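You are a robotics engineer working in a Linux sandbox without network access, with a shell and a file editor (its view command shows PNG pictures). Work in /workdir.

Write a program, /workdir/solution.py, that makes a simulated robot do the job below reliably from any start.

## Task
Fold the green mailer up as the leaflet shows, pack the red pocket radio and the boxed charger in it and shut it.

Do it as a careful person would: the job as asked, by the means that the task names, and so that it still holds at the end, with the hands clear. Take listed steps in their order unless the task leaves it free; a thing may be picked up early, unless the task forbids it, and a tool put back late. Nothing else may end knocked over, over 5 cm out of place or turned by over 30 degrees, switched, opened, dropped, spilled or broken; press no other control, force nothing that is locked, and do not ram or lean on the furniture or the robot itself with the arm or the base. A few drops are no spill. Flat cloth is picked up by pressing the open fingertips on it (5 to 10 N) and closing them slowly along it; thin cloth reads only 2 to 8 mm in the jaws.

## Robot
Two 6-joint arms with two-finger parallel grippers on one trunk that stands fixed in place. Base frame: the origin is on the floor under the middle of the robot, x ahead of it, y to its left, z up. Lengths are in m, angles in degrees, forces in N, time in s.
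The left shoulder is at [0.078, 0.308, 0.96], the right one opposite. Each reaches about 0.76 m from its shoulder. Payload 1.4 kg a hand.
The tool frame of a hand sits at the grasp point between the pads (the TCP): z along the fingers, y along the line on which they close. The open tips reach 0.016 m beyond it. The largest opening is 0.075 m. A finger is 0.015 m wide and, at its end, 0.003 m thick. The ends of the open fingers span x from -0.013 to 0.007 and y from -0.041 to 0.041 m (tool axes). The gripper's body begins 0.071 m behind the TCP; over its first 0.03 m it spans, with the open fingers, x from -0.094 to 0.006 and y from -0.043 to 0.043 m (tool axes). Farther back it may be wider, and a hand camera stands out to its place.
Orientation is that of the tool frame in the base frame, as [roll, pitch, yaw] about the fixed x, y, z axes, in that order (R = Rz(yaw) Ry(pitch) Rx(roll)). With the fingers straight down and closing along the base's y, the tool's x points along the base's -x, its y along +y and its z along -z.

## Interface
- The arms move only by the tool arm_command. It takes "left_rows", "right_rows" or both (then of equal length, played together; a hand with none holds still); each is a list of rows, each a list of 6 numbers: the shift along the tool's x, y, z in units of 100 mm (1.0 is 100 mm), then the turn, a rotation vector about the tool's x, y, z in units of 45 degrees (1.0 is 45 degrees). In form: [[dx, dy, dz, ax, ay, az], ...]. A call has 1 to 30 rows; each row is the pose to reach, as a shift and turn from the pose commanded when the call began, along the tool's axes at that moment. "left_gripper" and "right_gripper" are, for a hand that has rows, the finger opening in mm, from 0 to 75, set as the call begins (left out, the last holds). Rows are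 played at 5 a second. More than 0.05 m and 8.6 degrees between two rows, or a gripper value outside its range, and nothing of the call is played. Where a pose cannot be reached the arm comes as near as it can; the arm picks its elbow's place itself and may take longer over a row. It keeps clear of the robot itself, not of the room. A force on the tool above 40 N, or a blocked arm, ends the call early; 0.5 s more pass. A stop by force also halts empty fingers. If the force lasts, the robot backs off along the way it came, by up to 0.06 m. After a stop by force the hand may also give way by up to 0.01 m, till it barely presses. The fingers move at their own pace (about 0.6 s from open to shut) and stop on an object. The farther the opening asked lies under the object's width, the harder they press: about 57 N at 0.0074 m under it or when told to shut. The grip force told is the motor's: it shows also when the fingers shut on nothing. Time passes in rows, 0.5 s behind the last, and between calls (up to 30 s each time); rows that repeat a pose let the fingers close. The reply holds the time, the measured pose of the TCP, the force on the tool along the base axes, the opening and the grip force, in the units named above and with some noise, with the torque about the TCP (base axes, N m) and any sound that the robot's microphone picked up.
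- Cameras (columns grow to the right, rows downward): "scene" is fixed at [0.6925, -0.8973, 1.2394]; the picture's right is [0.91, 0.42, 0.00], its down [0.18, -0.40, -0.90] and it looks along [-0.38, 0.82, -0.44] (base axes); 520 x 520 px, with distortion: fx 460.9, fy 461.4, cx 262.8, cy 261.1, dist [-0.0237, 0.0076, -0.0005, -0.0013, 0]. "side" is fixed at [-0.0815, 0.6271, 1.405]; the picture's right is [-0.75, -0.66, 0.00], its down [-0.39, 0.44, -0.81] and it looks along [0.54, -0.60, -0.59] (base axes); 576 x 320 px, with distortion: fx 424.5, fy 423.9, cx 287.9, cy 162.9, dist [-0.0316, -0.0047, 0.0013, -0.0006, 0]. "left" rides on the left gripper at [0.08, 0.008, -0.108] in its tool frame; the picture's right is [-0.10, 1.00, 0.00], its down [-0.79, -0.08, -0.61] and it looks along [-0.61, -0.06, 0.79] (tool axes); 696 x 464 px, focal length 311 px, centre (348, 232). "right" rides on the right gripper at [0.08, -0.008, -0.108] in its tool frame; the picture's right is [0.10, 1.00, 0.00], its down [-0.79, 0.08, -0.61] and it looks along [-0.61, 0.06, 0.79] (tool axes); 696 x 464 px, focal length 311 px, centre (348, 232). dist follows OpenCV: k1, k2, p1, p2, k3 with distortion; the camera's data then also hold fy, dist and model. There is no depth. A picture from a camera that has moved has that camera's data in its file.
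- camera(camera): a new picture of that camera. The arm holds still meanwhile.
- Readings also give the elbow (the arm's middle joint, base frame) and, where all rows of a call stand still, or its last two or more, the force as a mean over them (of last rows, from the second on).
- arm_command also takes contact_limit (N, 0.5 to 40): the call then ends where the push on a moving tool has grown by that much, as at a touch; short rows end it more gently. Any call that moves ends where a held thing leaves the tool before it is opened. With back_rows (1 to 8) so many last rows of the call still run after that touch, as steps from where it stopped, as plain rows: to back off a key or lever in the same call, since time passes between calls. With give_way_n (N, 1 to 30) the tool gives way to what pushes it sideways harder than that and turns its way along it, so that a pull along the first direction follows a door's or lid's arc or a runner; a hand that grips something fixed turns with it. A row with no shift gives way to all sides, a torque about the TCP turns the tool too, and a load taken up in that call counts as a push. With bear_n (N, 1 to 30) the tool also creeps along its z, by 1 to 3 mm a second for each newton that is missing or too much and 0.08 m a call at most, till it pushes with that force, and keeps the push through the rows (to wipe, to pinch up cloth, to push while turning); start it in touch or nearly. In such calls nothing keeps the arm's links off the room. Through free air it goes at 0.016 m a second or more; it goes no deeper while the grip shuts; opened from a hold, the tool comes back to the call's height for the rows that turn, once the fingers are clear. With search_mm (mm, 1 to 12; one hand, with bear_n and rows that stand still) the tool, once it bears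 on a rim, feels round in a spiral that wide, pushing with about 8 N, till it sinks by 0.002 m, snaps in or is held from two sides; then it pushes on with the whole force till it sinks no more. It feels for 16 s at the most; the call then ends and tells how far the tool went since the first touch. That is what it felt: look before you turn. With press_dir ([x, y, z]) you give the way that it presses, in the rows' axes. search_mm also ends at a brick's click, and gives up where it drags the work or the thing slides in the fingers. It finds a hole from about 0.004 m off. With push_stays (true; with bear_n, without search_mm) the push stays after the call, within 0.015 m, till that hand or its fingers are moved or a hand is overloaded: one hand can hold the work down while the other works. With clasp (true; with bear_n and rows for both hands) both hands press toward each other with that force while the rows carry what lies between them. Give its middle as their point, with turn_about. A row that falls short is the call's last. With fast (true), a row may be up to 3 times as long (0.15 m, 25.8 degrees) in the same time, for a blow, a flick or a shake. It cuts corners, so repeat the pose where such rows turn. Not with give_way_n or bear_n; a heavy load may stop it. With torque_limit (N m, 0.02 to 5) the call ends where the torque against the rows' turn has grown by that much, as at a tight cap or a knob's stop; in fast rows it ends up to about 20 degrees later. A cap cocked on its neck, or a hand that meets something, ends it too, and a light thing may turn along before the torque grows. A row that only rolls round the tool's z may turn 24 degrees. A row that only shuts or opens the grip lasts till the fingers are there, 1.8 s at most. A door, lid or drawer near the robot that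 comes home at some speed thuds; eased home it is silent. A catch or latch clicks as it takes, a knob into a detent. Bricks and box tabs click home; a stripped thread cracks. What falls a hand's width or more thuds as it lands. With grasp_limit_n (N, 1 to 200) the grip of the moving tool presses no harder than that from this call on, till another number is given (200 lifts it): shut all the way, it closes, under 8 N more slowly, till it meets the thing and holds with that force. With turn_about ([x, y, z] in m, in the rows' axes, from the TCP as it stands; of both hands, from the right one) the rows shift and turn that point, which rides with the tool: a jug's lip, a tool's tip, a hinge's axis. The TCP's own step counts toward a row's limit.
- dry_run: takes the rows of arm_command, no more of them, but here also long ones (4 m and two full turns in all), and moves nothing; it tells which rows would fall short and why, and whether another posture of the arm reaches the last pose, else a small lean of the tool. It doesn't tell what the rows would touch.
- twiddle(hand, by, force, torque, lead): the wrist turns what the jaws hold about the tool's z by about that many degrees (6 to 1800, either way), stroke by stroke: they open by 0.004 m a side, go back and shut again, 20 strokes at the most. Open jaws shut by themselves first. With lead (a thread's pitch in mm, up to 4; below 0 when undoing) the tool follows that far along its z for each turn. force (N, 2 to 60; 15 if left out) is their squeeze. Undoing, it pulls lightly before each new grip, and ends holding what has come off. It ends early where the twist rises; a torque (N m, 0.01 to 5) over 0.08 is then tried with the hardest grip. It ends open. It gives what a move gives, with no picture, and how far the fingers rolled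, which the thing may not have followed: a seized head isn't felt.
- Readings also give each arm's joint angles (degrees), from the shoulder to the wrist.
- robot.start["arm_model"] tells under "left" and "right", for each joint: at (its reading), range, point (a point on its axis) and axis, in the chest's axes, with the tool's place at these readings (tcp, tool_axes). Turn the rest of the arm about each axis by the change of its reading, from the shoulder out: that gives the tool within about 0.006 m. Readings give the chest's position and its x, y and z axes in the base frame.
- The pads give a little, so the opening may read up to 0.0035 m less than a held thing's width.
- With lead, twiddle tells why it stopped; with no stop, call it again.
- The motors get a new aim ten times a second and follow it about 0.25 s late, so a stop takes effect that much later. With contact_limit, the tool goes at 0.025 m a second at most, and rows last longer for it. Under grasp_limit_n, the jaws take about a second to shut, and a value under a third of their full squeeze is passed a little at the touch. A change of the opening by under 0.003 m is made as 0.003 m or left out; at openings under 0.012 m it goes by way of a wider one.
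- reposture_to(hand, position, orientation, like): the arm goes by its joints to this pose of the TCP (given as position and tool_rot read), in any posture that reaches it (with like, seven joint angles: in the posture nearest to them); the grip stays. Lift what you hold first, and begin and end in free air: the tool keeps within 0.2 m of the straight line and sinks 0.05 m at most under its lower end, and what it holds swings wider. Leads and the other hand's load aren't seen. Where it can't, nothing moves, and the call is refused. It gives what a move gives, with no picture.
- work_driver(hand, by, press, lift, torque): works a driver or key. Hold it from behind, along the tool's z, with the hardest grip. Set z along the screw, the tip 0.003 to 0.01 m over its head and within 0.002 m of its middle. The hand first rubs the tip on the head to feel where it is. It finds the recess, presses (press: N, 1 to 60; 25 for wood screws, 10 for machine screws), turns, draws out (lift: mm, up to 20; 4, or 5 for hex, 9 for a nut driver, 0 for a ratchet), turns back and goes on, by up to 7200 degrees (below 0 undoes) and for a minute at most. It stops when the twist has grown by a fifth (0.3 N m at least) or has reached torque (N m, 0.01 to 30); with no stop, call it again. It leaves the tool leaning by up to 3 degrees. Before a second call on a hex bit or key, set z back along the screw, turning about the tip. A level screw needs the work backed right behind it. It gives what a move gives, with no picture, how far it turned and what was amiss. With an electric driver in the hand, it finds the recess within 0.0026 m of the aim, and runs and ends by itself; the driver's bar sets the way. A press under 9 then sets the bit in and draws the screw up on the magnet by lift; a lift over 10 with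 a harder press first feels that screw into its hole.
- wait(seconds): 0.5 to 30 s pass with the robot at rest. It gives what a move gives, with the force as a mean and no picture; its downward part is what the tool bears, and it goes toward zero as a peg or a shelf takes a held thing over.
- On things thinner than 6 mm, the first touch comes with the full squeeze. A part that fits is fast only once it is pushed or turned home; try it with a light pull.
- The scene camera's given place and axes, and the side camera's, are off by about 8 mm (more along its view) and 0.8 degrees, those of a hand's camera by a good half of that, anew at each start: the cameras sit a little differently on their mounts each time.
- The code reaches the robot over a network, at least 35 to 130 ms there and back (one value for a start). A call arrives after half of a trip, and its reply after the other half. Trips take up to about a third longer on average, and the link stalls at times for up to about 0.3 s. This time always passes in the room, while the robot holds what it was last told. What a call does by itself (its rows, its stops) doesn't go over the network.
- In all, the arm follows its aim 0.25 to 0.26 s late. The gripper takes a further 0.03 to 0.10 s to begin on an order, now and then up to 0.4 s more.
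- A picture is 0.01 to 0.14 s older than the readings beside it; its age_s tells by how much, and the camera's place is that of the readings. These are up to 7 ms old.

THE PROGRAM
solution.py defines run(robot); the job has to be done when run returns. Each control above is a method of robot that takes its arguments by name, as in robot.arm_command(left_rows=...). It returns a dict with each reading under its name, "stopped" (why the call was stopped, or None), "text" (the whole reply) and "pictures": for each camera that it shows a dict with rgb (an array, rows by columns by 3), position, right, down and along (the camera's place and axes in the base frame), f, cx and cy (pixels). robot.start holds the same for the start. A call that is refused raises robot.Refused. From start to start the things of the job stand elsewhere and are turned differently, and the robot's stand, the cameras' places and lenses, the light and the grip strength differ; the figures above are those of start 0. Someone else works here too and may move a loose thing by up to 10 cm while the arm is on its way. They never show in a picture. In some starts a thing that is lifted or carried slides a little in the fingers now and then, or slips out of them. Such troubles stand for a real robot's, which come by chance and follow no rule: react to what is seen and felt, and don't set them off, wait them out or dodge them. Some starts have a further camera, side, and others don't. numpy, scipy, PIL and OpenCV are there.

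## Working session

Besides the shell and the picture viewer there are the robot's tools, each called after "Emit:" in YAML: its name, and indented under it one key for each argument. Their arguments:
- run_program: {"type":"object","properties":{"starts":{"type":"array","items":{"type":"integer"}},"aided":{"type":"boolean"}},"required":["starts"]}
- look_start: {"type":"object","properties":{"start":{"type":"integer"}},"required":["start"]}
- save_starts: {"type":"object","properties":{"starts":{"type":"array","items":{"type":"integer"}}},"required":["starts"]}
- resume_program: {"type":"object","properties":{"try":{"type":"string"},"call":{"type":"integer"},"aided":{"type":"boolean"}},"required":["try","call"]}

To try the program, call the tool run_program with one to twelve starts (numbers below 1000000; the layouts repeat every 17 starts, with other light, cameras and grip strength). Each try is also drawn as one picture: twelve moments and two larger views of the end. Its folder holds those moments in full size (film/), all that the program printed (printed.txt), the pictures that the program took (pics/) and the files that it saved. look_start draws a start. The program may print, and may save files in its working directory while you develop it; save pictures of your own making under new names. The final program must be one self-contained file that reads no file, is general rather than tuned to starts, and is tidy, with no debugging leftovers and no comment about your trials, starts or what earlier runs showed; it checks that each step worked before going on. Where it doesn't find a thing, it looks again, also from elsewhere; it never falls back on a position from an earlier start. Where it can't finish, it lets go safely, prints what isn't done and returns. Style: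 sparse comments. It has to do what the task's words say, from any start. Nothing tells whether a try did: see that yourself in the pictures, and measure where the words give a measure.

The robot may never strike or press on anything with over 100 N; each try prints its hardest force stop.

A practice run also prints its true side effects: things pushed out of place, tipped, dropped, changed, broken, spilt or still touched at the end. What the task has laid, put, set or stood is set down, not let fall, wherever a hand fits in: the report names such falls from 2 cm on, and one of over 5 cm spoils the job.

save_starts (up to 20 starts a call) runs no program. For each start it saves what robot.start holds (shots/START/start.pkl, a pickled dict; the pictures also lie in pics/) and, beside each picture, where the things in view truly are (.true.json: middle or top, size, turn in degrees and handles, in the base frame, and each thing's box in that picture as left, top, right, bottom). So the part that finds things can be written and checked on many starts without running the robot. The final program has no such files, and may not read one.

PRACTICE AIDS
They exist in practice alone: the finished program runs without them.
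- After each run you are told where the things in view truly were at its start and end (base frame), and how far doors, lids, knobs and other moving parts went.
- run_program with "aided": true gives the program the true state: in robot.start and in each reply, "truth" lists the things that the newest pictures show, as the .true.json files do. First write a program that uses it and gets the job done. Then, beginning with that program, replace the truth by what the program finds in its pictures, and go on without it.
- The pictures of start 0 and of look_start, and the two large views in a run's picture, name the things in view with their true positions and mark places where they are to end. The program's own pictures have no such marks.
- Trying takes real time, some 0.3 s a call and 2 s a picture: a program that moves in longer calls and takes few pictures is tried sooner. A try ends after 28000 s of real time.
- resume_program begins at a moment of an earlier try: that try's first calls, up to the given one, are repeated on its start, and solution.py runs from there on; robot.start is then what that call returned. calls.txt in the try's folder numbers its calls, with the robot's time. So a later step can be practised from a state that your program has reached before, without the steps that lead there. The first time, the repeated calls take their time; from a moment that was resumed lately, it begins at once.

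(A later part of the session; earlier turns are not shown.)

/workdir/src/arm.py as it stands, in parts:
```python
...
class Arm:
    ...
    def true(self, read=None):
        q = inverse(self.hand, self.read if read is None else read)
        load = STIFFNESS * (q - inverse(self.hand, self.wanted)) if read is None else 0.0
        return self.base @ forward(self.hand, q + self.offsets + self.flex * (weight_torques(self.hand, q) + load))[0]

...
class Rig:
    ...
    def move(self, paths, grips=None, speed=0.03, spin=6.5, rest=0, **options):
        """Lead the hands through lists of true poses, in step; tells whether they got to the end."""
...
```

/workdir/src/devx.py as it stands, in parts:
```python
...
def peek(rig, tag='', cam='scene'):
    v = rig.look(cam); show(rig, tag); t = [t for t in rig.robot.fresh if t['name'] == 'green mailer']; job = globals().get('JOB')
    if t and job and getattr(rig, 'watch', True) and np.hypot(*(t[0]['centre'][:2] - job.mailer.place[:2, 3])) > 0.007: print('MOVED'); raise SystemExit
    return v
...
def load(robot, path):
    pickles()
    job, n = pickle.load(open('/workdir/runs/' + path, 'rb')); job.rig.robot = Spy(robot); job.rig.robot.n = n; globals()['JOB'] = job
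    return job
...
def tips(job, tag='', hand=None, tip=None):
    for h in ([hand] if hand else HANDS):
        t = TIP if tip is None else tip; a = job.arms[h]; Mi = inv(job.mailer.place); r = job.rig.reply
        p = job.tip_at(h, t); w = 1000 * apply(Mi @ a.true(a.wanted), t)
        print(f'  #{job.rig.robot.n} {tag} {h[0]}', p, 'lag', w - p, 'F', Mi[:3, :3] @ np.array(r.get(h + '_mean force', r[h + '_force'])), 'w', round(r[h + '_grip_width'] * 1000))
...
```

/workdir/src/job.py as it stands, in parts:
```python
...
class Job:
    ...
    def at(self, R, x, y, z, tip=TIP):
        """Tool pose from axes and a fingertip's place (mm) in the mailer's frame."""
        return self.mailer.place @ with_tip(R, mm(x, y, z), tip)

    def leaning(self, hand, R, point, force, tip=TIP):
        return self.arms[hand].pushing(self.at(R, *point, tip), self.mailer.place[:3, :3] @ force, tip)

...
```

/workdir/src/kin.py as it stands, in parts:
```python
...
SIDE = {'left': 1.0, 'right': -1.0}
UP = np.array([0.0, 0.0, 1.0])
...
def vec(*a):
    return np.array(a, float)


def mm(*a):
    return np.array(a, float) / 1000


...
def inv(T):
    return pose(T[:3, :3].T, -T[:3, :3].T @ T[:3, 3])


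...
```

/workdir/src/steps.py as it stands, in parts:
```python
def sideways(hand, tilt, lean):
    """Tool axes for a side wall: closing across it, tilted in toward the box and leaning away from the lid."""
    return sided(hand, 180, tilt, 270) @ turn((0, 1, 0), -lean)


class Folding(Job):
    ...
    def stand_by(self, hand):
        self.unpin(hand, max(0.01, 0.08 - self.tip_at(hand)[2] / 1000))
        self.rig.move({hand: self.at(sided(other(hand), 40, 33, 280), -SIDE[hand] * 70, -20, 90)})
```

```bash
cd /workdir; cat src/job.py src/steps.py src/devx.py src/x8.py
```

```text
def bearing_from(hand, point):
    return np.degrees(np.arctan2(point[1] - 0.3 * SIDE[hand], point[0] - 0.06))


def with_tip(R, point, tip=TIP):
    return pose(R, point - R @ tip)


def raised(T, height):
    return pose(p=height * UP) @ T


def pad(opening, side):
    """End of one finger's pad, in tool axes."""
    return mm(1, side * opening / 2, 16)


class Job:
    def __init__(self, robot):
        self.rig = Rig(robot)
        self.arms = self.rig.arms
        self.mailer = None

    def at(self, R, x, y, z, tip=TIP):
        """Tool pose from axes and a fingertip's place (mm) in the mailer's frame."""
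        return self.mailer.place @ with_tip(R, mm(x, y, z), tip)

    def leaning(self, hand, R, point, force, tip=TIP):
        return self.arms[hand].pushing(self.at(R, *point, tip), self.mailer.place[:3, :3] @ force, tip)

    def tip_at(self, hand, tip=TIP):
        return 1000 * apply(inv(self.mailer.place) @ self.arms[hand].true(), tip)

    def pin(self, hand, R, x, y, force=12.0, opening=0, above=90):
        """Hold the card down on the table."""
        self.rig.move({hand: self.at(R, x, y, above)}, {hand: opening})
        self.rig.move({hand: [self.at(R, x, y, 10), self.at(R, x, y, 3), self.at(R, x, y, 0),
                              self.leaning(hand, R, (x, y, CARD), -force * UP)]}, speed=0.02, spin=4, rest=1)

    def unpin(self, hand, height=0.08):
        T = self.arms[hand].true()
        self.rig.move({hand: [T, raised(T, 0.008), raised(T, height)]}, speed=0.02, spin=4)

    def slide(self, goal, spots, force=6.0):
        """Drag the blank to a goal under two fingertips."""
        middle = pose(p=np.mean(list(spots.values()), 0))
        way = [blend(self.mailer.place @ middle, goal @ middle, s) @ inv(middle) for s in np.linspace(0, 1, 9)]
        down, along, ends = {}, {}, {}
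        for hand, spot in spots.items():
            arm, track = self.arms[hand], np.array([apply(P, spot + mm(0, 0, 2)) for P in way])
            toward = bearing_from(hand, track[4])
            poses = [with_tip(slanted(toward, 24, toward + 180), p) for p in track]
            drags = [d / (np.linalg.norm(d) + 0.0005) for d in np.gradient(track, axis=0)]
            down[hand] = [raised(poses[0], h) for h in (0.08, 0.01, 0.002, -0.001)] + [arm.pushing(poses[0], -force * UP)]
            along[hand] = [arm.pushing(T, force * (0.55 * drag - UP)) for T, drag in zip(poses, drags)]
            ends[hand] = track[-1] + 0.005 * drags[-1]
        self.rig.move({hand: path[0] for hand, path in down.items()}, dict.fromkeys(spots, 0))
        self.rig.move({hand: path[1:] for hand, path in down.items()}, speed=0.02, spin=4, rest=1)
        self.rig.move(along, speed=0.02, spin=4, rest=1)
        short = {hand: np.clip((end - apply(self.arms[hand].true(), TIP)) * (1, 1, 0), -0.025, 0.025) for hand, end in ends.items()}
        self.rig.move({hand: pose(p=short[hand]) @ along[hand][-1] for hand in spots}, speed=0.01, rest=1)
        ends = {hand: self.arms[hand].true() for hand in spots}
        self.rig.move({hand: [T, raised(T, 0.008), raised(T, 0.09)] for hand, T in ends.items()}, speed=0.02, spin=4)
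        self.mailer = self.mailer.changed(place=goal)

    def raise_edge(self, hand, arc, camera, reach, angle, force, rise):
        """Press a pad against a flat flap's edge and swing the flap up by that grip."""
        R = slanted(arc.inward, 5, camera)
        tip = pad(60, np.sign(R[:, 1] @ arc.out(0)))
        press = lambda point, push: self.leaning(hand, R, point, push, tip)
        inward, start = -arc.out(0), arc.point(0, reach + 8) * (1, 1, 0)
        self.rig.move({hand: self.at(R, *(start + 30 * UP), tip)}, {hand: 60})
        self.rig.move({hand: [self.at(R, *(start + 5 * UP), tip), press(start, -1.5 * UP)]}, speed=0.015, rest=1)
        floor = self.tip_at(hand, tip)[2]
        for push in (2.0, 3.2, 4.4, (4.4 + force) / 2, force):
            here = self.tip_at(hand, tip)
            here[2] = floor
            self.rig.move({hand: press(here + inward, push * inward - 2 * UP)}, speed=0.005, rest=1)
        tips(self, 'catch', hand, tip)
        here = self.tip_at(hand, tip)
        reach = (arc.origin - here) @ inward
        self.rig.move({hand: [press(here + reach * (inward + arc.out(a)), min(1, a / 15) * rise * arc.up(a) - force * arc.out(a))
                              for a in np.linspace(0, angle, 9)]}, speed=0.004, rest=1)
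        tips(self, 'arc', hand, tip)
        peek(self.rig, 'lifted', hand)
        T = self.arms[hand].true()
        self.rig.move({hand: [T, pose(p=self.mailer.place[:3, :3] @ arc.out(0) * 0.025) @ T]})

    def behind(self, hand, arc, camera, angle, reach, tilt, force=0.0):
        """The aim that puts the shut fingertips on the outer face of a flap."""
        point = arc.point(angle, reach) - (CARD / 2 + 3) * arc.up(angle) * min(1, angle / 30)
        return self.leaning(hand, slanted(arc.inward, tilt, camera), point, force * arc.up(angle))

    def sweep(self, hand, steps, tip=TIP):
        """Lead a fingertip through steps of axes, place and force, making up for its lag."""
        lead = np.zeros(3)
        for R, point, force in steps:
            self.rig.move({hand: self.leaning(hand, R, point + lead, force, tip)}, speed=0.008, rest=1)
            lead = np.clip(lead + 0.8 * (point - self.tip_at(hand, tip)), -20, 20)
        return lead

    def spot(self, panel, folds, x, y):
        """A point of a folded panel (mm) and the normal of its inner face, in the mailer's frame."""
        T = self.mailer.changed(folds, np.eye(4)).frames()[panel]
        return 1000 * apply(T, mm(x, y, 0)), T[:3, 2]

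    def against(self, hand, R, panel, folds, x, y, force=0.0, clear=5.0, tip=TIP):
        """The aim that pushes on a panel's outer face."""
        point, normal = self.spot(panel, folds, x, y)
        return self.leaning(hand, R, point - clear * normal, force * normal, tip)

    def observe(self, doubts=None, hands=HANDS):
        if 'DRY' in globals(): return
        doubts = {name: 3 for name, angle in self.mailer.folds.items() if angle} | (doubts or {})
        self.mailer, n = refine(self.mailer, [self.rig.look(hand) for hand in hands], doubts)
        seen(self, doubts, n)

    def survey_pose(self, hand, target=(0, 0, 20), distance=0.3):
        target = apply(self.mailer.place, mm(*target))
        toward = bearing_from(hand, target)
        return viewing(target, slanted(toward, 12, toward + 180), distance)


def sided(hand, toward, tilt, camera):
    """Tool axes given for the right hand, mirrored for the left."""
    return slanted(toward, tilt, camera) if hand == 'right' else slanted(180 - toward, tilt, 180 - camera)


def other(hand):
    return 'left' if hand == 'right' else 'right'


class Arc:
    """The swing of a flap about its crease, in the mailer's frame (mm)."""

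    def __init__(self, x, y, outward):
        self.origin, self.outward, self.inward = vec(x, y, CARD / 2), outward, outward + 180

    def out(self, angle):
        return np.cos(np.radians(angle)) * heading(self.outward) + np.sin(np.radians(angle)) * UP

    def up(self, angle):
        return self.out(angle + 90)

    def point(self, angle, reach):
        return self.origin + reach * self.out(angle)

    def push(self, R, angle, reach, force=0.0):
        """The step that puts the shut fingertips on the flap's outer face."""
        return R, self.point(angle, reach) - (CARD / 2 + 3) * self.up(angle) * min(1, angle / 30), force * self.up(angle)


def sideways(hand, tilt, lean):
    """Tool axes for a side wall: closing across it, tilted in toward the box and leaning away from the lid."""
    return sided(hand, 180, tilt, 270) @ turn((0, 1, 0), -lean)


class Folding(Job):
    def ear(self, hand, wall):
        s, name = -SIDE[hand], f'{hand} {wall} ear'
        if wall == 'back':
            way, holds = 1, [(155, 50, 248), (155, 50, 248), (140, 48, 230), (125, 45, 215)]
        else:
            way, holds = -1, [(165, 52, 258), (165, 52, 258), (165, 52, 258), (163, 51, 256)]

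        def step(angle, force):
            *hold, y = [np.interp(angle, (0, 35, 90, 140), column) for column in (*zip(*holds), (60, 64, 70, 64))]
            point, normal = self.spot(name, {name: angle}, s * 127, way * y)
            return sided(hand, *hold), point - 6 * normal, force * normal

        aside = pose(p=self.mailer.place[:3, :3] @ mm(s * 55, -15 * way, 45))
        first = self.leaning(hand, *step(-45, 0))
        self.rig.move({hand: [raised(aside @ first, 0.04), aside @ first, first]}, {hand: 0})
        self.sweep(hand, [step(*a) for a in ((0, 2), (20, 3), (40, 2.5), (65, 2), (90, 2), (115, 2), (140, 2))])
        self.rig.move({hand: self.leaning(hand, *step(160, 1.5))}, speed=0.008, rest=1)
        peek(self.rig, name, other(hand))
        self.mailer = self.mailer.changed({name: 85})
        back = [self.leaning(hand, *step(angle, 0)) for angle in (140, 115, 90, 60)]
        self.rig.move({hand: back + [aside @ back[-1]]}, speed=0.02)

    def press_up(self, hand, wall):
        """Stand a wall up again that has been leant back."""
        s = -SIDE[hand]
        arc = Arc(s * 82, 51.4, 90) if wall == 'back' else Arc(s * 65, -51.4, -90)
        R = sided(hand, 182, 60, 272) if wall == 'back' else sided(hand, 135, 34, 325)
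        aside = pose(p=self.mailer.place[:3, :3] @ mm(s * 90, 0, 20))
        first = self.leaning(hand, *arc.push(R, 42, 42))
        self.rig.move({hand: [aside @ first, first]}, {hand: 0})
        self.rig.move({hand: [self.leaning(hand, *arc.push(R, a, 38, f)) for a, f in ((70, 1), (92, 4))]}, speed=0.008, rest=2)
        peek(self.rig, wall + ' pressed', other(hand))
        self.rig.move({hand: [first, aside @ first]}, speed=0.02)

    def lift_edge(self, hand, arc, reach, R, stages):
        """Swing a flat flap up by the grip of a finger pad on its edge; a stage is an angle, a push inward and one upward."""
        tip, inward = pad(46, np.sign(R[:, 1] @ arc.out(0))), -arc.out(0)
        start, level = arc.point(0, reach + 10) * (1, 1, 0), inward * inward
        for _ in range(4):
            self.rig.move({hand: self.at(R, *(start + 40 * UP), tip)}, {hand: 46})
            self.rig.move({hand: [self.at(R, *(start + 5 * UP), tip), self.leaning(hand, R, start, -1.5 * UP, tip)]}, speed=0.015, rest=1)
            line = start * (1 - level) + self.tip_at(hand, tip)[2] * UP
            for push in (2.0, 3.2, 4.4, 7.2, 10):
                here = line + level * self.tip_at(hand, tip)
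                self.rig.move({hand: self.leaning(hand, R, here + inward, push * inward - 2 * UP, tip)}, speed=0.005, rest=1)
            here = self.tip_at(hand, tip)
            radius = (arc.origin - here) @ inward
            way = [(here + radius * (inward + arc.out(angle)), push * inward + lift * UP) for angle, push, lift in stages]
            if abs(radius - reach) < 7:
                self.rig.move({hand: [self.leaning(hand, R, *step, tip) for step in way]}, speed=0.004, rest=1)
            slip = (self.tip_at(hand, tip) - way[-1][0]) @ inward
            tips(self, f'lift r{radius:.0f} slip{slip:.0f}', hand, tip); peek(self.rig, 'lifted', hand)
            T = self.arms[hand].true()
            self.rig.move({hand: [T, pose(p=self.mailer.place[:3, :3] @ (0.005 * UP - 0.03 * inward)) @ T]})
            if abs(radius - reach) < 7 and slip < 12:
                return
        raise Trouble('a flap could not be lifted')

    def side(self, hand):
        s, outward = -SIDE[hand], 90 + 90 * SIDE[hand]
        self.lift_edge(hand, Arc(s * 154.5, -22, outward), 59.5, sideways(hand, 7, 5),
                       ((0, 10, 0), (8, 10, 1.3), (16, 10, 1.5), (24, 9, 1.5), (34, 7.5, 1), (48, 6, 0)))
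        self.crease_top(hand)
        self.rig.move({hand: self.survey_pose(hand, (s * 110, -20, 20), 0.28)})
        self.observe({f'{hand} outer': 6, f'{hand} top': 8, f'{hand} inner': 4}, [hand])
        save(self, hand + '2')

    def crease_top(self, hand):
        """Clamp the inner wall and the strip beside it, and fold the outer wall's top crease over the fingertips."""
        s = -SIDE[hand]
        arc = Arc(s * 93.2, -30, 90 + 90 * SIDE[hand])
        R = sideways(hand, 57, 15)
        lower = pad(40, -np.sign(R[2, 1]))
        self.rig.move({hand: [self.at(R, s * 232, -30, z, lower) for z in (40, 4)]}, {hand: 40})
        self.rig.move({hand: [self.at(R, s * x, -30, z, lower) for x, z in ((185, 4), (160, 12))]}, speed=0.012)
        self.sweep(hand, [(R, arc.point(a, 59) - 1.5 * arc.up(a), 2 * arc.up(a)) for a in (22, 30)], lower)
        for opening in (24, 10):
            self.rig.move({hand: self.leaning(hand, R, arc.point(30, 59) - 1.5 * arc.up(30), 2 * arc.up(30), pad(opening, np.sign(lower[1])))},
                          {hand: opening}, speed=0.004)
        self.sweep(hand, [(R, arc.point(31, 59), 1.5 * arc.up(31))] * 2)
        self.rig.move({}, {hand: 0}, rest=5, grasp_limit_n=40)
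        polar(self, hand, arc); peek(self.rig, 'clamped', hand)

        def held(outer, wall, force):
            R = sideways(hand, 90 - wall, 15)
            return self.leaning(hand, R, arc.point(outer, 58) + 2.5 * arc.out((outer + wall) / 2 + 45), force * arc.up(outer))

        self.stand_by(other(hand))
        self.rig.move({hand: [held(*p) for p in ((28, 50, -1), (22, 70, -2.5), (13, 96, -3), (5, 121, -3.5))]}, speed=0.008, spin=5, rest=2)
        peek(self.rig, 'top', hand)
        self.rig.move({hand: [held(8, 100, -1), held(12, 75, 0)]}, speed=0.008, spin=5)
        self.pin_base(other(hand))
        self.rig.move({hand: [held(*p) for p in ((25, 80, 2.5), (45, 90, 3.5), (62, 102, 4.5))]}, speed=0.008, spin=5, rest=2)
        peek(self.rig, 'outer', hand)
        self.rig.move({hand: [held(50, 97, 1), held(38, 90, 0)]}, speed=0.008, spin=5)
        self.mailer = self.mailer.changed({f'{hand} outer': 30, f'{hand} top': 53})
        self.rig.move({}, {hand: 30}, rest=2)
        self.rig.move({hand: held(38, 90, 0) @ pose(p=mm(0, 0, -80))})

    def hold_walls(self, hand):
        """Draw the front and back walls upright by the two ears on this hand's side, and keep them so."""
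        s, edge, R = -SIDE[hand], mm(-28, 0, -8), sided(hand, 174, 46, 174)
        self.rig.move({hand: [self.at(R, s * 125, -12, 120, edge)]}, {hand: 50})
        self.rig.move({hand: [self.at(R, s * 98, -3, 68, edge)]}, {hand: 73})
        point = vec(s * 98, -1, 57)
        point = point + self.sweep(hand, [(R, point + 6 * UP, np.zeros(3))] * 2, edge)
        for opening, force in ((73, 4), (73, 9), (73, 13), (63, 13), (52, 13)):
            self.rig.move({hand: self.leaning(hand, R, point, -force * UP, edge)}, {hand: opening}, speed=0.01, rest=2)
            twist = rotvec((inv(self.mailer.place) @ self.arms[hand].true())[:3, :3] @ R.T)[0]
            R = turn((1, 0, 0), np.degrees(twist)) @ R
            tips(self, f'drawn {np.degrees(twist):.1f}', hand, edge)
        peek(self.rig, 'drawn', hand)

    def roll(self, hand):
        """With one finger behind the outer wall, roll the inner wall over the ears with the other and pinch it home."""
        s, lead, clicks = -SIDE[hand], np.zeros(3), self.rig.clicks

        def jaws(tilt, lean, opening, x, z, push=0.0, down=0.0):
            R = sideways(hand, tilt, lean)
            point, tip = vec(s * (x + max(0, -tilt) * (58 - z) / 57), -12, z), pad(opening, np.sign(s * R[0, 1]))
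            return point, tip, self.leaning(hand, R, point + lead, vec(-s * push, 0, -down), tip)

        def go(steps, opening, force, rest=2):
            for _ in range(3):
                if self.rig.move({hand: [jaws(*step)[2] for step in steps]}, {hand: opening}, speed=0.008, spin=3, rest=rest, grasp_limit_n=force):
                    return
                steps = steps[-1:]

        self.rig.move({hand: [jaws(30, 10, 48, 235, 90)[2], jaws(55, 10, 48, 222, 24)[2]]}, {hand: 48})
        for step in ((55, 12, 48, 165, 24, 1), (54, 14, 48, 134, 26, 2), (43, 18, 48, 110, 30, 3, 1), (28, 22, 48, 94.5, 26, 3, 3.5),
                     (19, 24, 40, 94.5, 23, 2, 3.5), (8, 26, 33, 94.5, 19, 1, 3)):
            go([step], step[2], 30)
            point, tip, _ = jaws(*step)
            lead = np.clip(lead + 0.6 * (point - self.tip_at(hand, tip)), -6, 6)
        for _ in range(3):
            go([(-8, 26, 30, 94.5, 18, 0, 1.5)], 30, 30)
            go([(tilt, 26, opening, 94.5, 19) for tilt, opening in ((-8, 22), (-5, 18), (-2, 13), (1, 9.5))], 0, 35, 5)
            tips(self, 'pinch', hand); peek(self.rig, 'pinch', hand)
            if self.rig.width(hand) < 12:
                go([(0, 26, 9.5, 94.5, 19)], 0, 7, 3)
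                go([(-5, 26, 9.5, 94.5, z, 0, 6) for z in (14, 8)], 0, 7, 8)
                peek(self.rig, 'slid', hand)
                break
        self.mailer = self.mailer.changed({f'{hand} {part}': 90 for part in ('outer', 'top', 'inner', 'front ear', 'back ear')})
        self.rig.move({hand: self.at(sideways(hand, 0, 26), s * 90, -12, 14)}, {hand: 36}, rest=1, grasp_limit_n=200)
        self.rig.move({hand: [self.at(sideways(hand, 0, lean), s * 90, -14, z) for lean, z in ((26, 20), (16, 82))]}, speed=0.02)

    def seat(self, hand):
        """Lay the side of the shut fingers on the rolled wall's top and press."""
        s, R = -SIDE[hand], sideways(hand, 68, 10)
        flank = mm(-8, -9 * np.sign(R[2, 1]), -4)
        self.rig.move({hand: [self.at(sideways(hand, 30, 10), s * 110, -14, 100), self.at(R, s * 88, -12, 75, flank)]}, {hand: 0}, grasp_limit_n=200)
        self.rig.move({hand: [self.leaning(hand, R, vec(s * 88, -12, 60), -f * UP, flank) for f in (1, 14)]}, speed=0.012, spin=4, rest=1)
        rub = [self.leaning(hand, R, vec(s * 88, -12, 60), vec(f, 0, -17), flank) for f in (0, 4, -4, 4, -4, 4, -4, 0)]
        self.rig.move({hand: rub}, speed=0.012, spin=4, rest=3)
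        tips(self, 'seat', hand, flank); peek(self.rig, 'seat', hand)

    def pin_base(self, hand):
        self.pin(hand, sided(other(hand), 52, 27, 280), -SIDE[hand] * 33, -12, 20, above=80)

    def stand_by(self, hand):
        self.unpin(hand, max(0.01, 0.08 - self.tip_at(hand)[2] / 1000))
        self.rig.move({hand: self.at(sided(other(hand), 40, 33, 280), -SIDE[hand] * 70, -20, 90)})


# ---------------- development only
import os, pickle, time, sys, types
def pickles():
    if __name__ != '__main__':
        m = types.ModuleType(__name__); m.__dict__.update(globals()); sys.modules[__name__] = m
np.set_printoptions(suppress=True, precision=1, linewidth=200)
class Spy:
    def __init__(s, robot):
        pickles(); s.r = robot; s.start = robot.start; s.Refused = robot.Refused; s.n = 0; s.truth = {}; s.log = []; s.note(robot.start); s.fresh = []
    def note(s, r):
        s.fresh = r.get('truth') or []
        for t in s.fresh: s.truth[t['name'].replace('green mailer ', '')] = t
    def __getattr__(s, name):
        if name.startswith('__'): raise AttributeError(name)
        f = getattr(s.r, name)
        def call(**kw):
            r = f(**kw); s.n += 1
            if name == 'camera': s.note(r)
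            if r.get('stopped'): print(f'  #{s.n} STOP', r['stopped'][:100])
            for l in r['text'].split('\n'):
                if any(w in l for w in ('sound', 'hear', 'short', 'near', 'click', 'micro')): print(f'  #{s.n}', l[:150])
            return r
        return call
def show(rig, tag=''):
    o = []
    for t in rig.robot.fresh:
        n = t['name']
        if n == 'green mailer': o.append(f"M{t['centre']} y{t['yaw']} t{t['tilt']}")
        elif 'moves' in t and abs(t['now']) > 0.6: o.append(''.join(w[0] for w in n.split()[2:]) + (n.split()[2][1] if len(n.split()) == 3 else '') + f"={t['now']:.0f}")
    print(f'  #{rig.robot.n}', tag, ' '.join(o))
def peek(rig, tag='', cam='scene'):
    v = rig.look(cam); show(rig, tag); t = [t for t in rig.robot.fresh if t['name'] == 'green mailer']; job = globals().get('JOB')
    if t and job and getattr(rig, 'watch', True) and np.hypot(*(t[0]['centre'][:2] - job.mailer.place[:2, 3])) > 0.007: print('MOVED'); raise SystemExit
    return v
def save(job, name):
    spy = job.rig.robot; job.rig.robot = None; rep = job.rig.reply; job.rig.reply = {k: v for k, v in rep.items() if k != 'pictures'}
    pickle.dump((job, spy.n), open(f'ck_{name}.pkl', 'wb')); job.rig.robot = spy
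    print(f'CK {name} call {spy.n}')
def load(robot, path):
    pickles()
    job, n = pickle.load(open('/workdir/runs/' + path, 'rb')); job.rig.robot = Spy(robot); job.rig.robot.n = n; globals()['JOB'] = job
    return job
BALLS = np.array([(0, 0, 8, 8), (-8, 0, -20, 19), (-18, 0, -45, 27), (-55, 0, -58, 27), (-20, 0, -86, 43), (-68, 0, -86, 43), (-44, 0, -130, 36), (-44, 0, -170, 38), (-44, 0, -210, 38), (45, 0, -110, 22), (88, 0, -117, 29)]) / 1000
def cloud(w):
    P = []
    for z in np.arange(-71, -4, 6.):
        x0 = np.interp(z, [-71, -60, 16], [-90, -80, -5]); t = np.interp(z, [-60, -20, 0, 16], [26, 10, 5.5, 3])
        for s in (1, -1):
            P += [(x, s * (w / 2 + y), z) for x in np.linspace(x0, 7, 5) for y in (0, t)]
    P += [(x, y, z) for x in np.linspace(-94, 6, 7) for y in np.linspace(-43, 43, 6) for z in (-71, -86, -101)]
    P += [(-44 + 32 * np.cos(a), 32 * np.sin(a), z) for a in np.arange(0, 6.2, .7) for z in np.arange(-110, -200, -15)]
    P += [(x, y, z) for x in (20, 40) for y in (-15, 15) for z in (-100, -125)]
    P += [(x, y, z) for x in (62, 85, 106) for y in (-24, 0, 24) for z in (-96, -118, -140)]
    return np.array(P) / 1000
def _cyl(c, a, r, t0, t1):
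    a = vec(*a); u = unit(np.cross(a, (0.3, 0.5, 0.8))); v = np.cross(a, u)
    return [vec(*c) + t * a + k * r * (np.cos(b) * u + np.sin(b) * v) for t in np.linspace(t0, t1, max(2, int((t1 - t0) / 14))) for b in np.arange(0, 6.2, .45) for k in ((1, .5) if t in (t0, t1) else (1,))]
L4 = np.array(_cyl((399, 0, 324), (0, 0, 1), 33, 30, 88) + _cyl((325, 0, 324), (0, 1, 0), 34, -38, 38) + _cyl((365, 0, 324), (0, 1, 0), 22, -38, 38)) / 1000
L3 = np.array(_cyl((325, 0, 324), unit((-245, 0, -60)), 32, 20, 250)) / 1000
def body(h, T, w):
    """points of the hand and wrist, for a commanded or true tool pose"""
    q = inverse(h, T); P = [apply(T, cloud(w))]
    if q is not None:
        F = np.eye(4); o = vec(0, 0.3 * SIDE[h], 0.96)
        for j, ((p, a), d) in enumerate(zip(joint_lines(h)[:4], q - HOME)):
            F = F @ about(p, a, d)
            if j == 2: P.append(apply(F, L3 + o))
        P.append(apply(F, L4 + o))
    return np.vstack(P)
def card_gap(m, pts):
    out = {}
    for n, T in m.frames().items():
        q = apply(inv(T), pts); near = np.abs(q[:, 2]) < 0.03; c = (CORNERS[n][:, :2] * 1000).astype(np.float32)
        d = [np.hypot(max(0, -cv2.pointPolygonTest(c, (float(p[0] * 1000), float(p[1] * 1000)), True)), p[2] * 1000) for p in q[near]]
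        if d: out[n] = min(d) - 1.35
    return out
LEAFLET = [0.528, 0.13]
def leaflet_gap(P, foot=None):
    x0, y0 = foot or LEAFLET; z = P[:, 2] - TABLE
    front = (x0 - P[:, 0]) * 0.808 + z * 0.589
    return 1000 * np.linalg.norm(np.maximum(np.c_[front, y0 - P[:, 1], z - 0.27], 0), axis=1).min()
class Fake:
    """offline stand-in that goes where it is told, and reports tight spots"""
    Refused = RuntimeError
    def __init__(s, job):
        s.job = job; s.start = job.rig.reply; s.T = {h: job.arms[h].sent for h in HANDS}; s.n = 0; s.fresh = []; s.truth = {}
    def reply(s):
        r = dict(s.start); r['stopped'] = None
        for h in HANDS:
            r[h + '_position'] = s.T[h][:3, 3]; r[h + '_tool_rot'] = Rot.from_matrix(s.T[h][:3, :3]).as_euler('xyz', degrees=True); r[h + '_grip_width'] = s.job.arms[h].opening / 1000
        return r
    def arm_command(s, **kw):
        s.n += 1; B = dict(s.T); worst = {}
        def low(k, v, lim):
            if v < lim: worst[k] = min(worst.get(k, 1e9), round(float(v)))
        for i in range(len(kw.get('left_rows') or kw['right_rows'])):
            true = {}
            for h in HANDS:
                a = s.job.arms[h]
                if h + '_rows' in kw:
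                    r = np.array(kw[h + '_rows'][i]); T = B[h] @ pose(Rot.from_rotvec(np.radians(45 * r[3:])).as_matrix(), r[:3] / 10)
                    d, g = gap(s.T[h], T); k = 3 if kw.get('fast') else 1
                    if d > 0.05 * k or g > 8.6 * k: print('ROW TOO LONG', s.n, h, d, g)
                    s.__dict__.setdefault('rec', []).append((s.n, h, T, a.opening, s.job.mailer.changed()))
                    s.T[h] = T; low(h[0] + 'joint', margin(h, T), 4)
                T = a.true(s.T[h]); tip = apply(T, TIP)[2] - TABLE
                if tip < 0: T = raised(T, -tip)
                true[h] = T; P = body(h, T, a.opening)
                if h + '_rows' in kw:
                    if tip > -0.004: low(h[0] + 'table', (P[P[:, 2] > -1][120:, 2].min() - TABLE) * 1000, 8)
                    Q = body(h, s.T[h], a.opening); m = (Q[:, 2] > .83) & (Q[:, 2] < .94)
                    if m.any(): low(h[0] + 'beam', (Q[m, 0].min() - .13) * 1000, 20)
                    low(h[0] + 'leaflet', leaflet_gap(P), 25)
                    if getattr(s, 'card', 0) and tip > -0.004:
                        for n, v in card_gap(s.job.mailer, P).items(): low(h[0] + ':' + n, v, 4)
            from scipy.spatial import cKDTree
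            cl, cr = (body(h, s.T[h], s.job.arms[h].opening) for h in HANDS)
            dd, ii = cKDTree(cl).query(cr); j = dd.argmin()
            if dd[j] * 1000 < min(20, worst.get('hands', 99)): worst['where'] = (i, (apply(inv(s.T['left']), cl[ii[j]]) * 1000).round().tolist(), (apply(inv(s.T['right']), cr[j]) * 1000).round().tolist())
            low('hands', dd[j] * 1000, 20)
        if worst: print(f'  #{s.n}', worst)
        return s.reply()
    def wait(s, **kw): s.n += 1; return s.reply()
def offline(job):
    job.rig.robot = Fake(job); job.rig.look = lambda c: None
    return job
def tips(job, tag='', hand=None, tip=None):
    for h in ([hand] if hand else HANDS):
        t = TIP if tip is None else tip; a = job.arms[h]; Mi = inv(job.mailer.place); r = job.rig.reply
        p = job.tip_at(h, t); w = 1000 * apply(Mi @ a.true(a.wanted), t)
        print(f'  #{job.rig.robot.n} {tag} {h[0]}', p, 'lag', w - p, 'F', Mi[:3, :3] @ np.array(r.get(h + '_mean force', r[h + '_force'])), 'w', round(r[h + '_grip_width'] * 1000))
def begin(robot, count=5):
    job = Job(Spy(robot))
    for h in HANDS: job.rig.settle(h)
    job.rig.move(PARKED)
    place, share = find_blank([View(robot.start['pictures'][c], c) for c in ('scene', 'left', 'right')])
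    job.cal = Calibration(job.rig); job.mailer = Mailer(job.cal.survey(place, count))
    print('blank', job.mailer.place[:2, 3] * 1000, round(yaw_of(job.mailer.place), 1), 'rms', np.sqrt(np.mean(job.cal.fit.fun[40:] ** 2)).round(2))
    return job
def cheat(job):
    t = job.rig.robot.truth['green mailer']; job.mailer = Mailer(on_table(*t['centre'][:2], t['yaw']))
def polar(job, hand, arc):
    p = job.tip_at(hand) - arc.origin; u = p @ arc.out(0)
    tips(job, f'r{np.hypot(u, p[2]):.0f} a{np.degrees(np.arctan2(p[2], u)):.0f}', hand)
LONG = {'front': 'front wall', 'back': 'back wall', 'tuck': 'tuck flap'}
def truth_name(c):
    return LONG.get(c) or c.replace('outer', 'outer wall').replace('inner', 'inner wall').replace('top', 'wall top').replace('wing', 'lid wing')
def seen(job, creases, n):
    tr = getattr(job.rig.robot, 'truth', {}); t = tr.get('green mailer')
    print(f'  #{job.rig.robot.n} SEEN', job.mailer.place[:2, 3] * 1000, round(yaw_of(job.mailer.place), 1), 'n', n, 'true', t and (t['centre'][:2], t['yaw']),
          *[f"{''.join(w[0] for w in c.split())}={job.mailer.folds[c]:.0f}/{tr.get(truth_name(c), {}).get('now', -99):.0f}" for c in creases])
_play = Rig.play
def _strict(self, rows, grips, options):
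    ok = _play(self, rows, grips, options)
    if not ok and 'contact_limit' not in options and 'grasp_limit_n' not in options and not getattr(self, 'lenient', False):
        peek(self, 'ABORT'); raise SystemExit
    return ok
Rig.play = _strict
def run(robot):
    job = load(robot, '051_start13/ck_left2.pkl'); rig = job.rig; job.__class__ = Folding; rig.watch = False
    job.stand_by('right'); rig.move({h: job.survey_pose(h, (-SIDE[h] * 70, -10, 20)) for h in HANDS})
    job.observe({'left outer': 6, 'left top': 8, 'left inner': 4})
    job.hold_walls('right'); job.roll('left'); peek(rig, 'rolled', 'left')
    job.unpin('right', 0.05); rig.move({'right': job.at(slanted(174, 40, 174), 130, -30, 120)}); job.seat('left'); job.stand_by('left'); job.pin_base('left'); save(job, 'left')
    job.side('right'); job.stand_by('left'); job.seat('left'); job.roll('right'); job.seat('right')
    job.stand_by('left'); job.stand_by('right')
    rig.move({h: job.survey_pose(h, (-SIDE[h] * 60, -20, 20)) for h in HANDS}, {'left': 75, 'right': 75})
    job.observe(); peek(rig, 'done', 'right'); save(job, 'box')
```

```bash
cd /workdir; ls runs | tail -8; cat runs/055_start13/printed.txt | cut -c1-230; cat chk.sh build.sh dry.py
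```

```text
048_start13
049_start13
050_start13
051_start13
052_start13
053_start13
054_start13
055_start13
  #260 SEEN [384.5 -30.2] -88.3 n 261 true ([0.384, -0.032], -89.0) f=81/81 b=85/81 rfe=85/86 rbe=85/80 lfe=85/86 lbe=85/81 lo=34/33 lt=53/53 li=1/2
  #265 drawn 0.8 r [97.8 -0.6 59.1] lag [  4.8  -7.1 -14.5] F [ 0.9 -1.8  5.9] w 73
  #266 drawn 0.4 r [97.   0.5 59. ] lag [ 11.7 -18.7 -29.3] F [ 0.8 -1.1 10.5] w 73
  #267 drawn 0.1 r [96.6  0.5 59.7] lag [ 17.4 -27.9 -41.3] F [ 2.   0.9 13.2] w 72
  #268 drawn -0.2 r [97.  -0.4 58.3] lag [ 17.  -26.9 -40. ] F [ 1.   1.3 11.9] w 62
  #269 drawn -0.6 r [96.7 -1.6 57. ] lag [ 17.3 -25.7 -38.6] F [ 1.1  0.1 11.2] w 53
  #270 drawn M[0.384, -0.032, 0.741] y-89.0 t0 rbe=84 rfe=86 row=1 bw=89 fw=90 li=-1 liw=2 lfe=86
  #279 pinch l [-91.1 -10.6  19. ] lag [-2.9 -4.1 -1.4] F [ 3.6  1.8 -1.5] w 9
  #280 pinch M[0.384, -0.032, 0.741] y-89.0 t0 lfe=90 liw=112 low=90 lwt=68 lbe=90 rbe=85 rfe=87 row=1 fw=90 bw=89 li=-1
  #283 slid M[0.384, -0.032, 0.741] y-89.0 t0 lfe=90 liw=109 low=90 lwt=71 lbe=90 rbe=85 rfe=87 row=1 fw=90 bw=89 li=-1
  #286 rolled M[0.384, -0.032, 0.741] y-89.0 t0 lwt=70 rbe=85 rfe=87 liw=109 lfe=90 low=90 row=1 lbe=90 bw=89 fw=90
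  #291 seat l [-87.1 -13.5  59.9] lag [-21.9 -26.6 -54.9] F [ 0.1  0.6 13.9] w 0
  #292 seat M[0.384, -0.031, 0.741] y-89.0 t0 lwt=71 lfe=90 liw=108 low=90 lbe=90 fw=86 rfe=86 bw=88 li=-1 rbe=80
CK left call 296
  #304 lift r59 slip-0 r [193.7 -23.5  48. ] lag [-24.7   2.8  -0.3] F [ 3.2 -0.6  0. ] w 47
  #305 lifted M[0.385, -0.032, 0.741] y-89.0 t0 riw=15 fw=85 liw=108 lfe=90 low=90 rwt=31 lwt=70 lbe=90 bw=88 row=2 rfe=86 rbe=80
  #315 r59 a30 r [144.6 -32.2  30.5] lag [-3.9  1.2  7.1] F [ 0.1  0.5 -0.4] w 2
  #316 clamped M[0.385, -0.031, 0.741] y-89.0 t0 rwt=6 riw=-2 fw=85 liw=107 lfe=89 row=29 low=90 rfe=86 lwt=70 lbe=90 bw=88 rbe=80 li=-1
  #320 top M[0.385, -0.032, 0.742] y-87.0 t1 rwt=91 riw=15 row=15 rfe=86 lwt=70 lfe=89 liw=106 low=90 rbe=80 lbe=89 fw=85 li=-1
  #325 outer M[0.386, -0.031, 0.741] y-89.0 t0 rwt=32 rfe=86 fw=84 liw=106 lfe=89 row=68 low=90 lwt=70 lbe=89 rbe=86 bw=87
  #330 SEEN [387.6 -27. ] -88.4 n 96 true ([0.386, -0.031], -89.0) f=85/84 b=85/87 rfe=85/86 rbe=85/80 ro=30/68 rt=49/32 lfe=90/89 lbe=90/89 lo=90/90 lt=90/70 li=90/106 ri=1/1
CK right2 call 330
  #335 seat l [-87.2 -13.4  60.6] lag [-21.3 -26.5 -55.6] F [-1.1  0.2 14.4] w 0
  #336 seat M[0.387, -0.032, 0.741] y-89.0 t0 lwt=71 lfe=89 liw=104 low=90 lbe=89 fw=82 bw=86 li=-1 riw=1 rfe=86 rwt=49
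  #345 pinch r [ 93.7 -10.8  15.9] lag [-3.4 -0.1  2.2] F [-1.9  1.7 -2.5] w 8
  #346 pinch M[0.386, -0.032, 0.742] y-89.0 t0 rfe=90 row=90 riw=115 lwt=74 rwt=65 lfe=89 liw=100 low=89 rbe=90 lbe=89 fw=83
  #349 slid M[0.387, -0.032, 0.741] y-89.0 t0 row=90 rfe=90 riw=101 lwt=75 rwt=79 lfe=89 liw=97 low=89 rbe=90 lbe=89 fw=83
  #353 heard: click
  #354 seat r [ 87.5 -14.2  58.7] lag [ 14.9 -19.8 -49.4] F [-0.9  1.9 14.8] w 0
  #355 seat M[0.387, -0.032, 0.741] y-89.0 t0 lwt=79 rwt=93 rfe=89 lfe=89 liw=91 riw=86 row=90 low=89 rbe=89 lbe=89 fw=88 rlw=-2
  #362 SEEN [385.8 -28.4] -88.3 n 75 true ([0.386, -0.032], -89.0) f=85/88 b=85/86 rfe=90/89 rbe=90/89 ro=90/90 rt=90/93 ri=90/86 lfe=90/86 lbe=90/84 lo=89/51 lt=90/55 li=90/62
  #363 done M[0.386, -0.032, 0.741] y-89.0 t0 liw=62 rwt=93 lwt=55 rfe=89 lfe=86 row=90 riw=86 low=51 rlw=-2 fw=88 lbe=84
CK box call 363
#!/bin/bash
# chk.sh xN : build and dry-run with and without force feed-forward
cd /workdir; ./build.sh src/{kin,card,arm,see,calib,job,steps,devx,$1}.py
FF=1 python3 dry.py 2>&1 | grep -E '\{|Error|Trouble|LONG|File' | cut -c1-170 > tmp/a.txt &
python3 dry.py card 2>&1 | grep -E '\{|Error|LONG' | cut -c1-170 > tmp/b.txt; wait
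cat tmp/a.txt; echo --; cat tmp/b.txt
#!/bin/bash
cd /workdir; cat "$@" > solution.py; python3 -m py_compile solution.py
# offline dry run of solution.py from its checkpoint
import sys
exec(open('solution.py').read())
class U(pickle.Unpickler):
    def find_class(s,m,n): return globals()[n] if m=='<run_path>' else super().find_class(m,n)
def load(robot,path):
    job,n=U(open('/workdir/runs/'+path,'rb')).load(); offline(job); job.rig.robot.n=n; job.rig.robot.card=len(sys.argv)>1; globals()['JOB']=job; return job
def peek(rig,tag="",*a,**k): print("  #%d"%rig.robot.n,tag)
def tips(*a,**k): pass
def save(job,tag): print("  #%d save"%job.rig.robot.n,tag)
DRY=True
if not os.environ.get("FF"): Arm.pushing=lambda s,T,f,p=None: T
else:
    _push,_true,TAB=Arm.pushing,Arm.true,{}
    key=lambda T: tuple((T[:3,3]*1e5).round())
    def pushing(s,T,f,p=TIP):
        A=_push(s,T,f,p); TAB[key(s.reading_for(A))]=T; return A
    Arm.pushing=pushing
    Arm.true=lambda s,read=None: TAB[key(s.wanted)] if read is None and key(s.wanted) in TAB else _true(s,read)
def polar(*a): pass
run(None)
pickle.dump(JOB.rig.robot.rec,open('tmp/rec%s.pkl'%os.environ.get('FF',''),'wb'))
```

```bash
cd /workdir; cat runs/051_start13/printed.txt | cut -c1-230 | tail -40; echo; cat runs/053_start13/printed.txt | cut -c1-230 | tail -30
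```

```text
  #229 lift r60 slip3 l [-192.   -23.8   49.4] lag [24.5  7.5  1.2] F [-3.8 -0.9  1.1] w 47
  #230 lifted M[0.383, -0.032, 0.741] y-91.0 t0 liw=17 rfe=86 fw=81 lwt=36 rbe=80 bw=83 lfe=86 lbe=81
  #240 r59 a29 l [-144.4  -29.2   30.2] lag [ 3.2 -1.1  5.9] F [-0.2  1.7  0. ] w 2
  #241 clamped M[0.383, -0.032, 0.741] y-91.0 t0 lwt=3 rfe=86 fw=81 low=30 lfe=86 rbe=80 bw=83 lbe=81 li=-1
  #245 top M[0.382, -0.032, 0.744] y-92.0 t3 lwt=110 liw=3 low=8 lfe=86 rfe=86 lbe=81 rbe=80 fw=81 li=-1
  #250 outer M[0.384, -0.032, 0.741] y-89.0 t0 lwt=29 lfe=86 rfe=86 fw=81 low=71 rbe=80 lbe=85 row=1 bw=81
  #255 SEEN [384.9 -32.8] -88.6 n 70 true ([0.384, -0.032], -89.0) f=81/81 b=83/81 rfe=85/86 rbe=85/80 lfe=85/86 lbe=85/81 lo=32/71 lt=55/53 li=0/2
CK left2 call 255
  #264 drawn r [97.8 -0.9 57.6] lag [ 13.4 -19.9 -33. ] F [ 0.5 -0.3 10.2] w 55
  #265 drawn M[0.385, -0.032, 0.742] y-89.0 t0 rbe=83 rfe=86 row=1 bw=86 li=-1 fw=81 liw=2 lwt=53 lfe=86
  #271 STOP stopped in row 3 (left hand): the held thing left the tool; the commanded pose is now the measured o
  #277 low l [-86.4 -11.5  13.3] lag [-3.7 -4.5 -5.2] F [-2.4 -1.4  2.8] w 29
  #278 low M[0.385, -0.033, 0.741] y-89.0 t0 lfe=90 liw=79 low=89 lwt=86 lbe=89 rbe=80 rfe=87 fw=82 bw=85 li=-1
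  #279 pinch l [-91.4  -9.9  14.1] lag [-0.9 -3.  -0. ] F [ 3.2  2.2 -1.4] w 9
  #280 pinch M[0.385, -0.034, 0.741] y-89.0 t0 lfe=89 low=90 liw=106 lwt=75 lbe=89 rbe=84 rfe=90 row=1 fw=82 bw=85 li=-1
  #284 slid M[0.385, -0.034, 0.741] y-89.0 t0 lfe=89 liw=100 low=90 lwt=79 lbe=89 rbe=84 rfe=89 row=1 fw=82 bw=85 li=-1
  #285 low l [-89.3 -15.1   8.7] lag [-0.8 -0.9 -0.7] F [-2.1 -1.4  0.6] w 30
  #286 low M[0.385, -0.034, 0.741] y-89.0 t0 lfe=89 liw=100 low=90 lwt=79 rbe=84 rfe=89 lbe=89 row=1 fw=82 bw=85 li=-1
  #287 heard: click
  #287 pinch l [-92.6 -13.5  10.5] lag [0.3 0.6 3.6] F [ 2.6  1.2 -2.4] w 9
  #288 pinch M[0.385, -0.033, 0.742] y-90.0 t0 lfe=89 low=90 liw=101 lwt=79 rbe=86 rfe=91 lbe=89 row=1 fw=82 bw=84 li=-1
  #292 slid M[0.385, -0.033, 0.741] y-90.0 t0 lfe=89 liw=99 low=90 lwt=80 lbe=89 rbe=84 rfe=89 row=1 fw=82 bw=84 li=-1
  #296 seat l [-88.4 -14.1  58.5] lag [-16.5 -20.4 -44.6] F [ 0.1  0.8 11.1] w 0
  #297 seat M[0.385, -0.033, 0.741] y-90.0 t0 lwt=82 lfe=89 liw=97 low=90 rbe=84 rfe=89 lbe=89 row=1 fw=82 bw=84
  #300 left done M[0.385, -0.033, 0.742] y-90.0 t0 lwt=95 lfe=89 liw=84 low=90 lbe=89 fw=88 bw=88 li=-1 tf=-1 rfe=86 rbe=80
CK left call 300

  #252 SEEN [387.3 -27.5] -90.3 n 129 true ([0.386, -0.033], -91.0) f=81/81 b=83/78 rfe=85/86 rbe=85/-99 ro=28/31 rt=48/53 ri=6/-0 lfe=85/86 lbe=85/81
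  #261 STOP stopped in row 6 (right hand): the held thing left the tool; the commanded pose is now the measured 
  #268 pinch r [ 93.7 -11.2  14.3] lag [-4.3 -0.5  1.8] F [-0.2  1.  -1. ] w 8
  #269 pinch M[0.386, -0.033, 0.742] y-91.0 t0 row=90 rfe=90 riw=114 rwt=66 lfe=86 rbe=90 lbe=81 fw=80 bw=80
  #271 shear r [95.5 -9.8 13.8] lag [  8.1 -18.4 -17.2] F [ 5.3 -1.   8.2] w 15
  #272 shear M[0.387, -0.033, 0.741] y-91.0 t0 row=90 rfe=90 riw=112 rwt=68 lfe=86 rbe=90 lbe=81 fw=81 bw=81
  #273 shear r [95.7 -9.8 13.1] lag [  7.9 -18.5 -16.4] F [ 3.8 -1.5  6.9] w 16
  #274 shear M[0.387, -0.033, 0.741] y-91.0 t0 rfe=90 row=90 riw=111 rwt=69 lfe=86 rbe=90 lbe=81 fw=81 bw=81
  #275 shear r [95.7 -9.7 12.4] lag [  7.8 -18.5 -15.8] F [ 5.  -0.9  5.5] w 16
  #276 shear M[0.387, -0.033, 0.742] y-91.0 t0 rfe=90 row=90 riw=110 rwt=70 lfe=86 rbe=90 lbe=81 fw=81 bw=81
  #278 slid M[0.387, -0.033, 0.741] y-91.0 t0 rfe=90 row=90 riw=109 rwt=71 lfe=86 rbe=90 lbe=81 fw=81 bw=81
  #281 rolled M[0.387, -0.033, 0.742] y-91.0 t0 rwt=71 lfe=86 rfe=90 riw=108 row=90 lbe=81 rbe=90 fw=81
  #284 heard: click
  #284 seat r [ 87.  -13.9  59.3] lag [ 15.8 -20.3 -49. ] F [-1.7  2.2 13.4] w 0
  #285 seat M[0.387, -0.033, 0.741] y-91.0 t0 rwt=87 rfe=89 riw=92 row=89 lfe=86 rbe=89 lbe=81 fw=88 bw=83
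  #290 right done M[0.387, -0.032, 0.741] y-90.0 t0 rwt=90 rfe=89 lfe=86 riw=89 row=90 rlw=-2 rbe=89 lbe=81 fw=88 li=-1
CK right call 290
```

```bash
cd /workdir; cat > src/x9.py <<'E'
def run(robot):
    job = load(robot, '055_start13/ck_left.pkl'); rig = job.rig; job.__class__ = Folding; rig.watch = False
    job.stand_by('left'); hand = 'left'
    s, R = -SIDE[hand], sideways(hand, 68, 10)
    flank = mm(-8, -9 * np.sign(R[2, 1]), -4)
    rig.move({hand: [job.at(sideways(hand, 30, 10), s * 110, -14, 100), job.at(R, s * 88, -12, 75, flank)]}, {hand: 0}, grasp_limit_n=200)
    for f in (1, 14, 20, 25, 30):
        rig.move({hand: [job.leaning(hand, R, vec(s * 88, -12, 60), -f * UP, flank)]}, speed=0.012, spin=4, rest=2)
        T = inv(job.mailer.place) @ job.arms[hand].true()
        tips(job, f'seat {f} tilt {np.degrees(np.arccos(-T[2,2])):.0f}', hand, flank); peek(rig, 'seat', hand)
    job.stand_by('left'); peek(rig, 'end', hand)
E
./chk.sh x9
```

```text
  #302 {'ltable': 4}
--
  #297 {'l:left top': 2, 'l:left inner': 2}
  #300 {'l:left outer': 2, 'l:left top': 1, 'l:left inner': 1}
  #301 {'l:left outer': 2, 'l:left top': 1, 'l:left inner': 1}
  #302 {'l:left outer': 2, 'l:left top': 1, 'l:left inner': 1}
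  #303 {'l:left outer': 2, 'l:left top': 1, 'l:left inner': 1}
  #304 {'l:left outer': 2, 'l:left top': 1, 'l:left inner': 1}
  #305 {'l:left outer': 2, 'l:left top': 1, 'l:left inner': 1}
```

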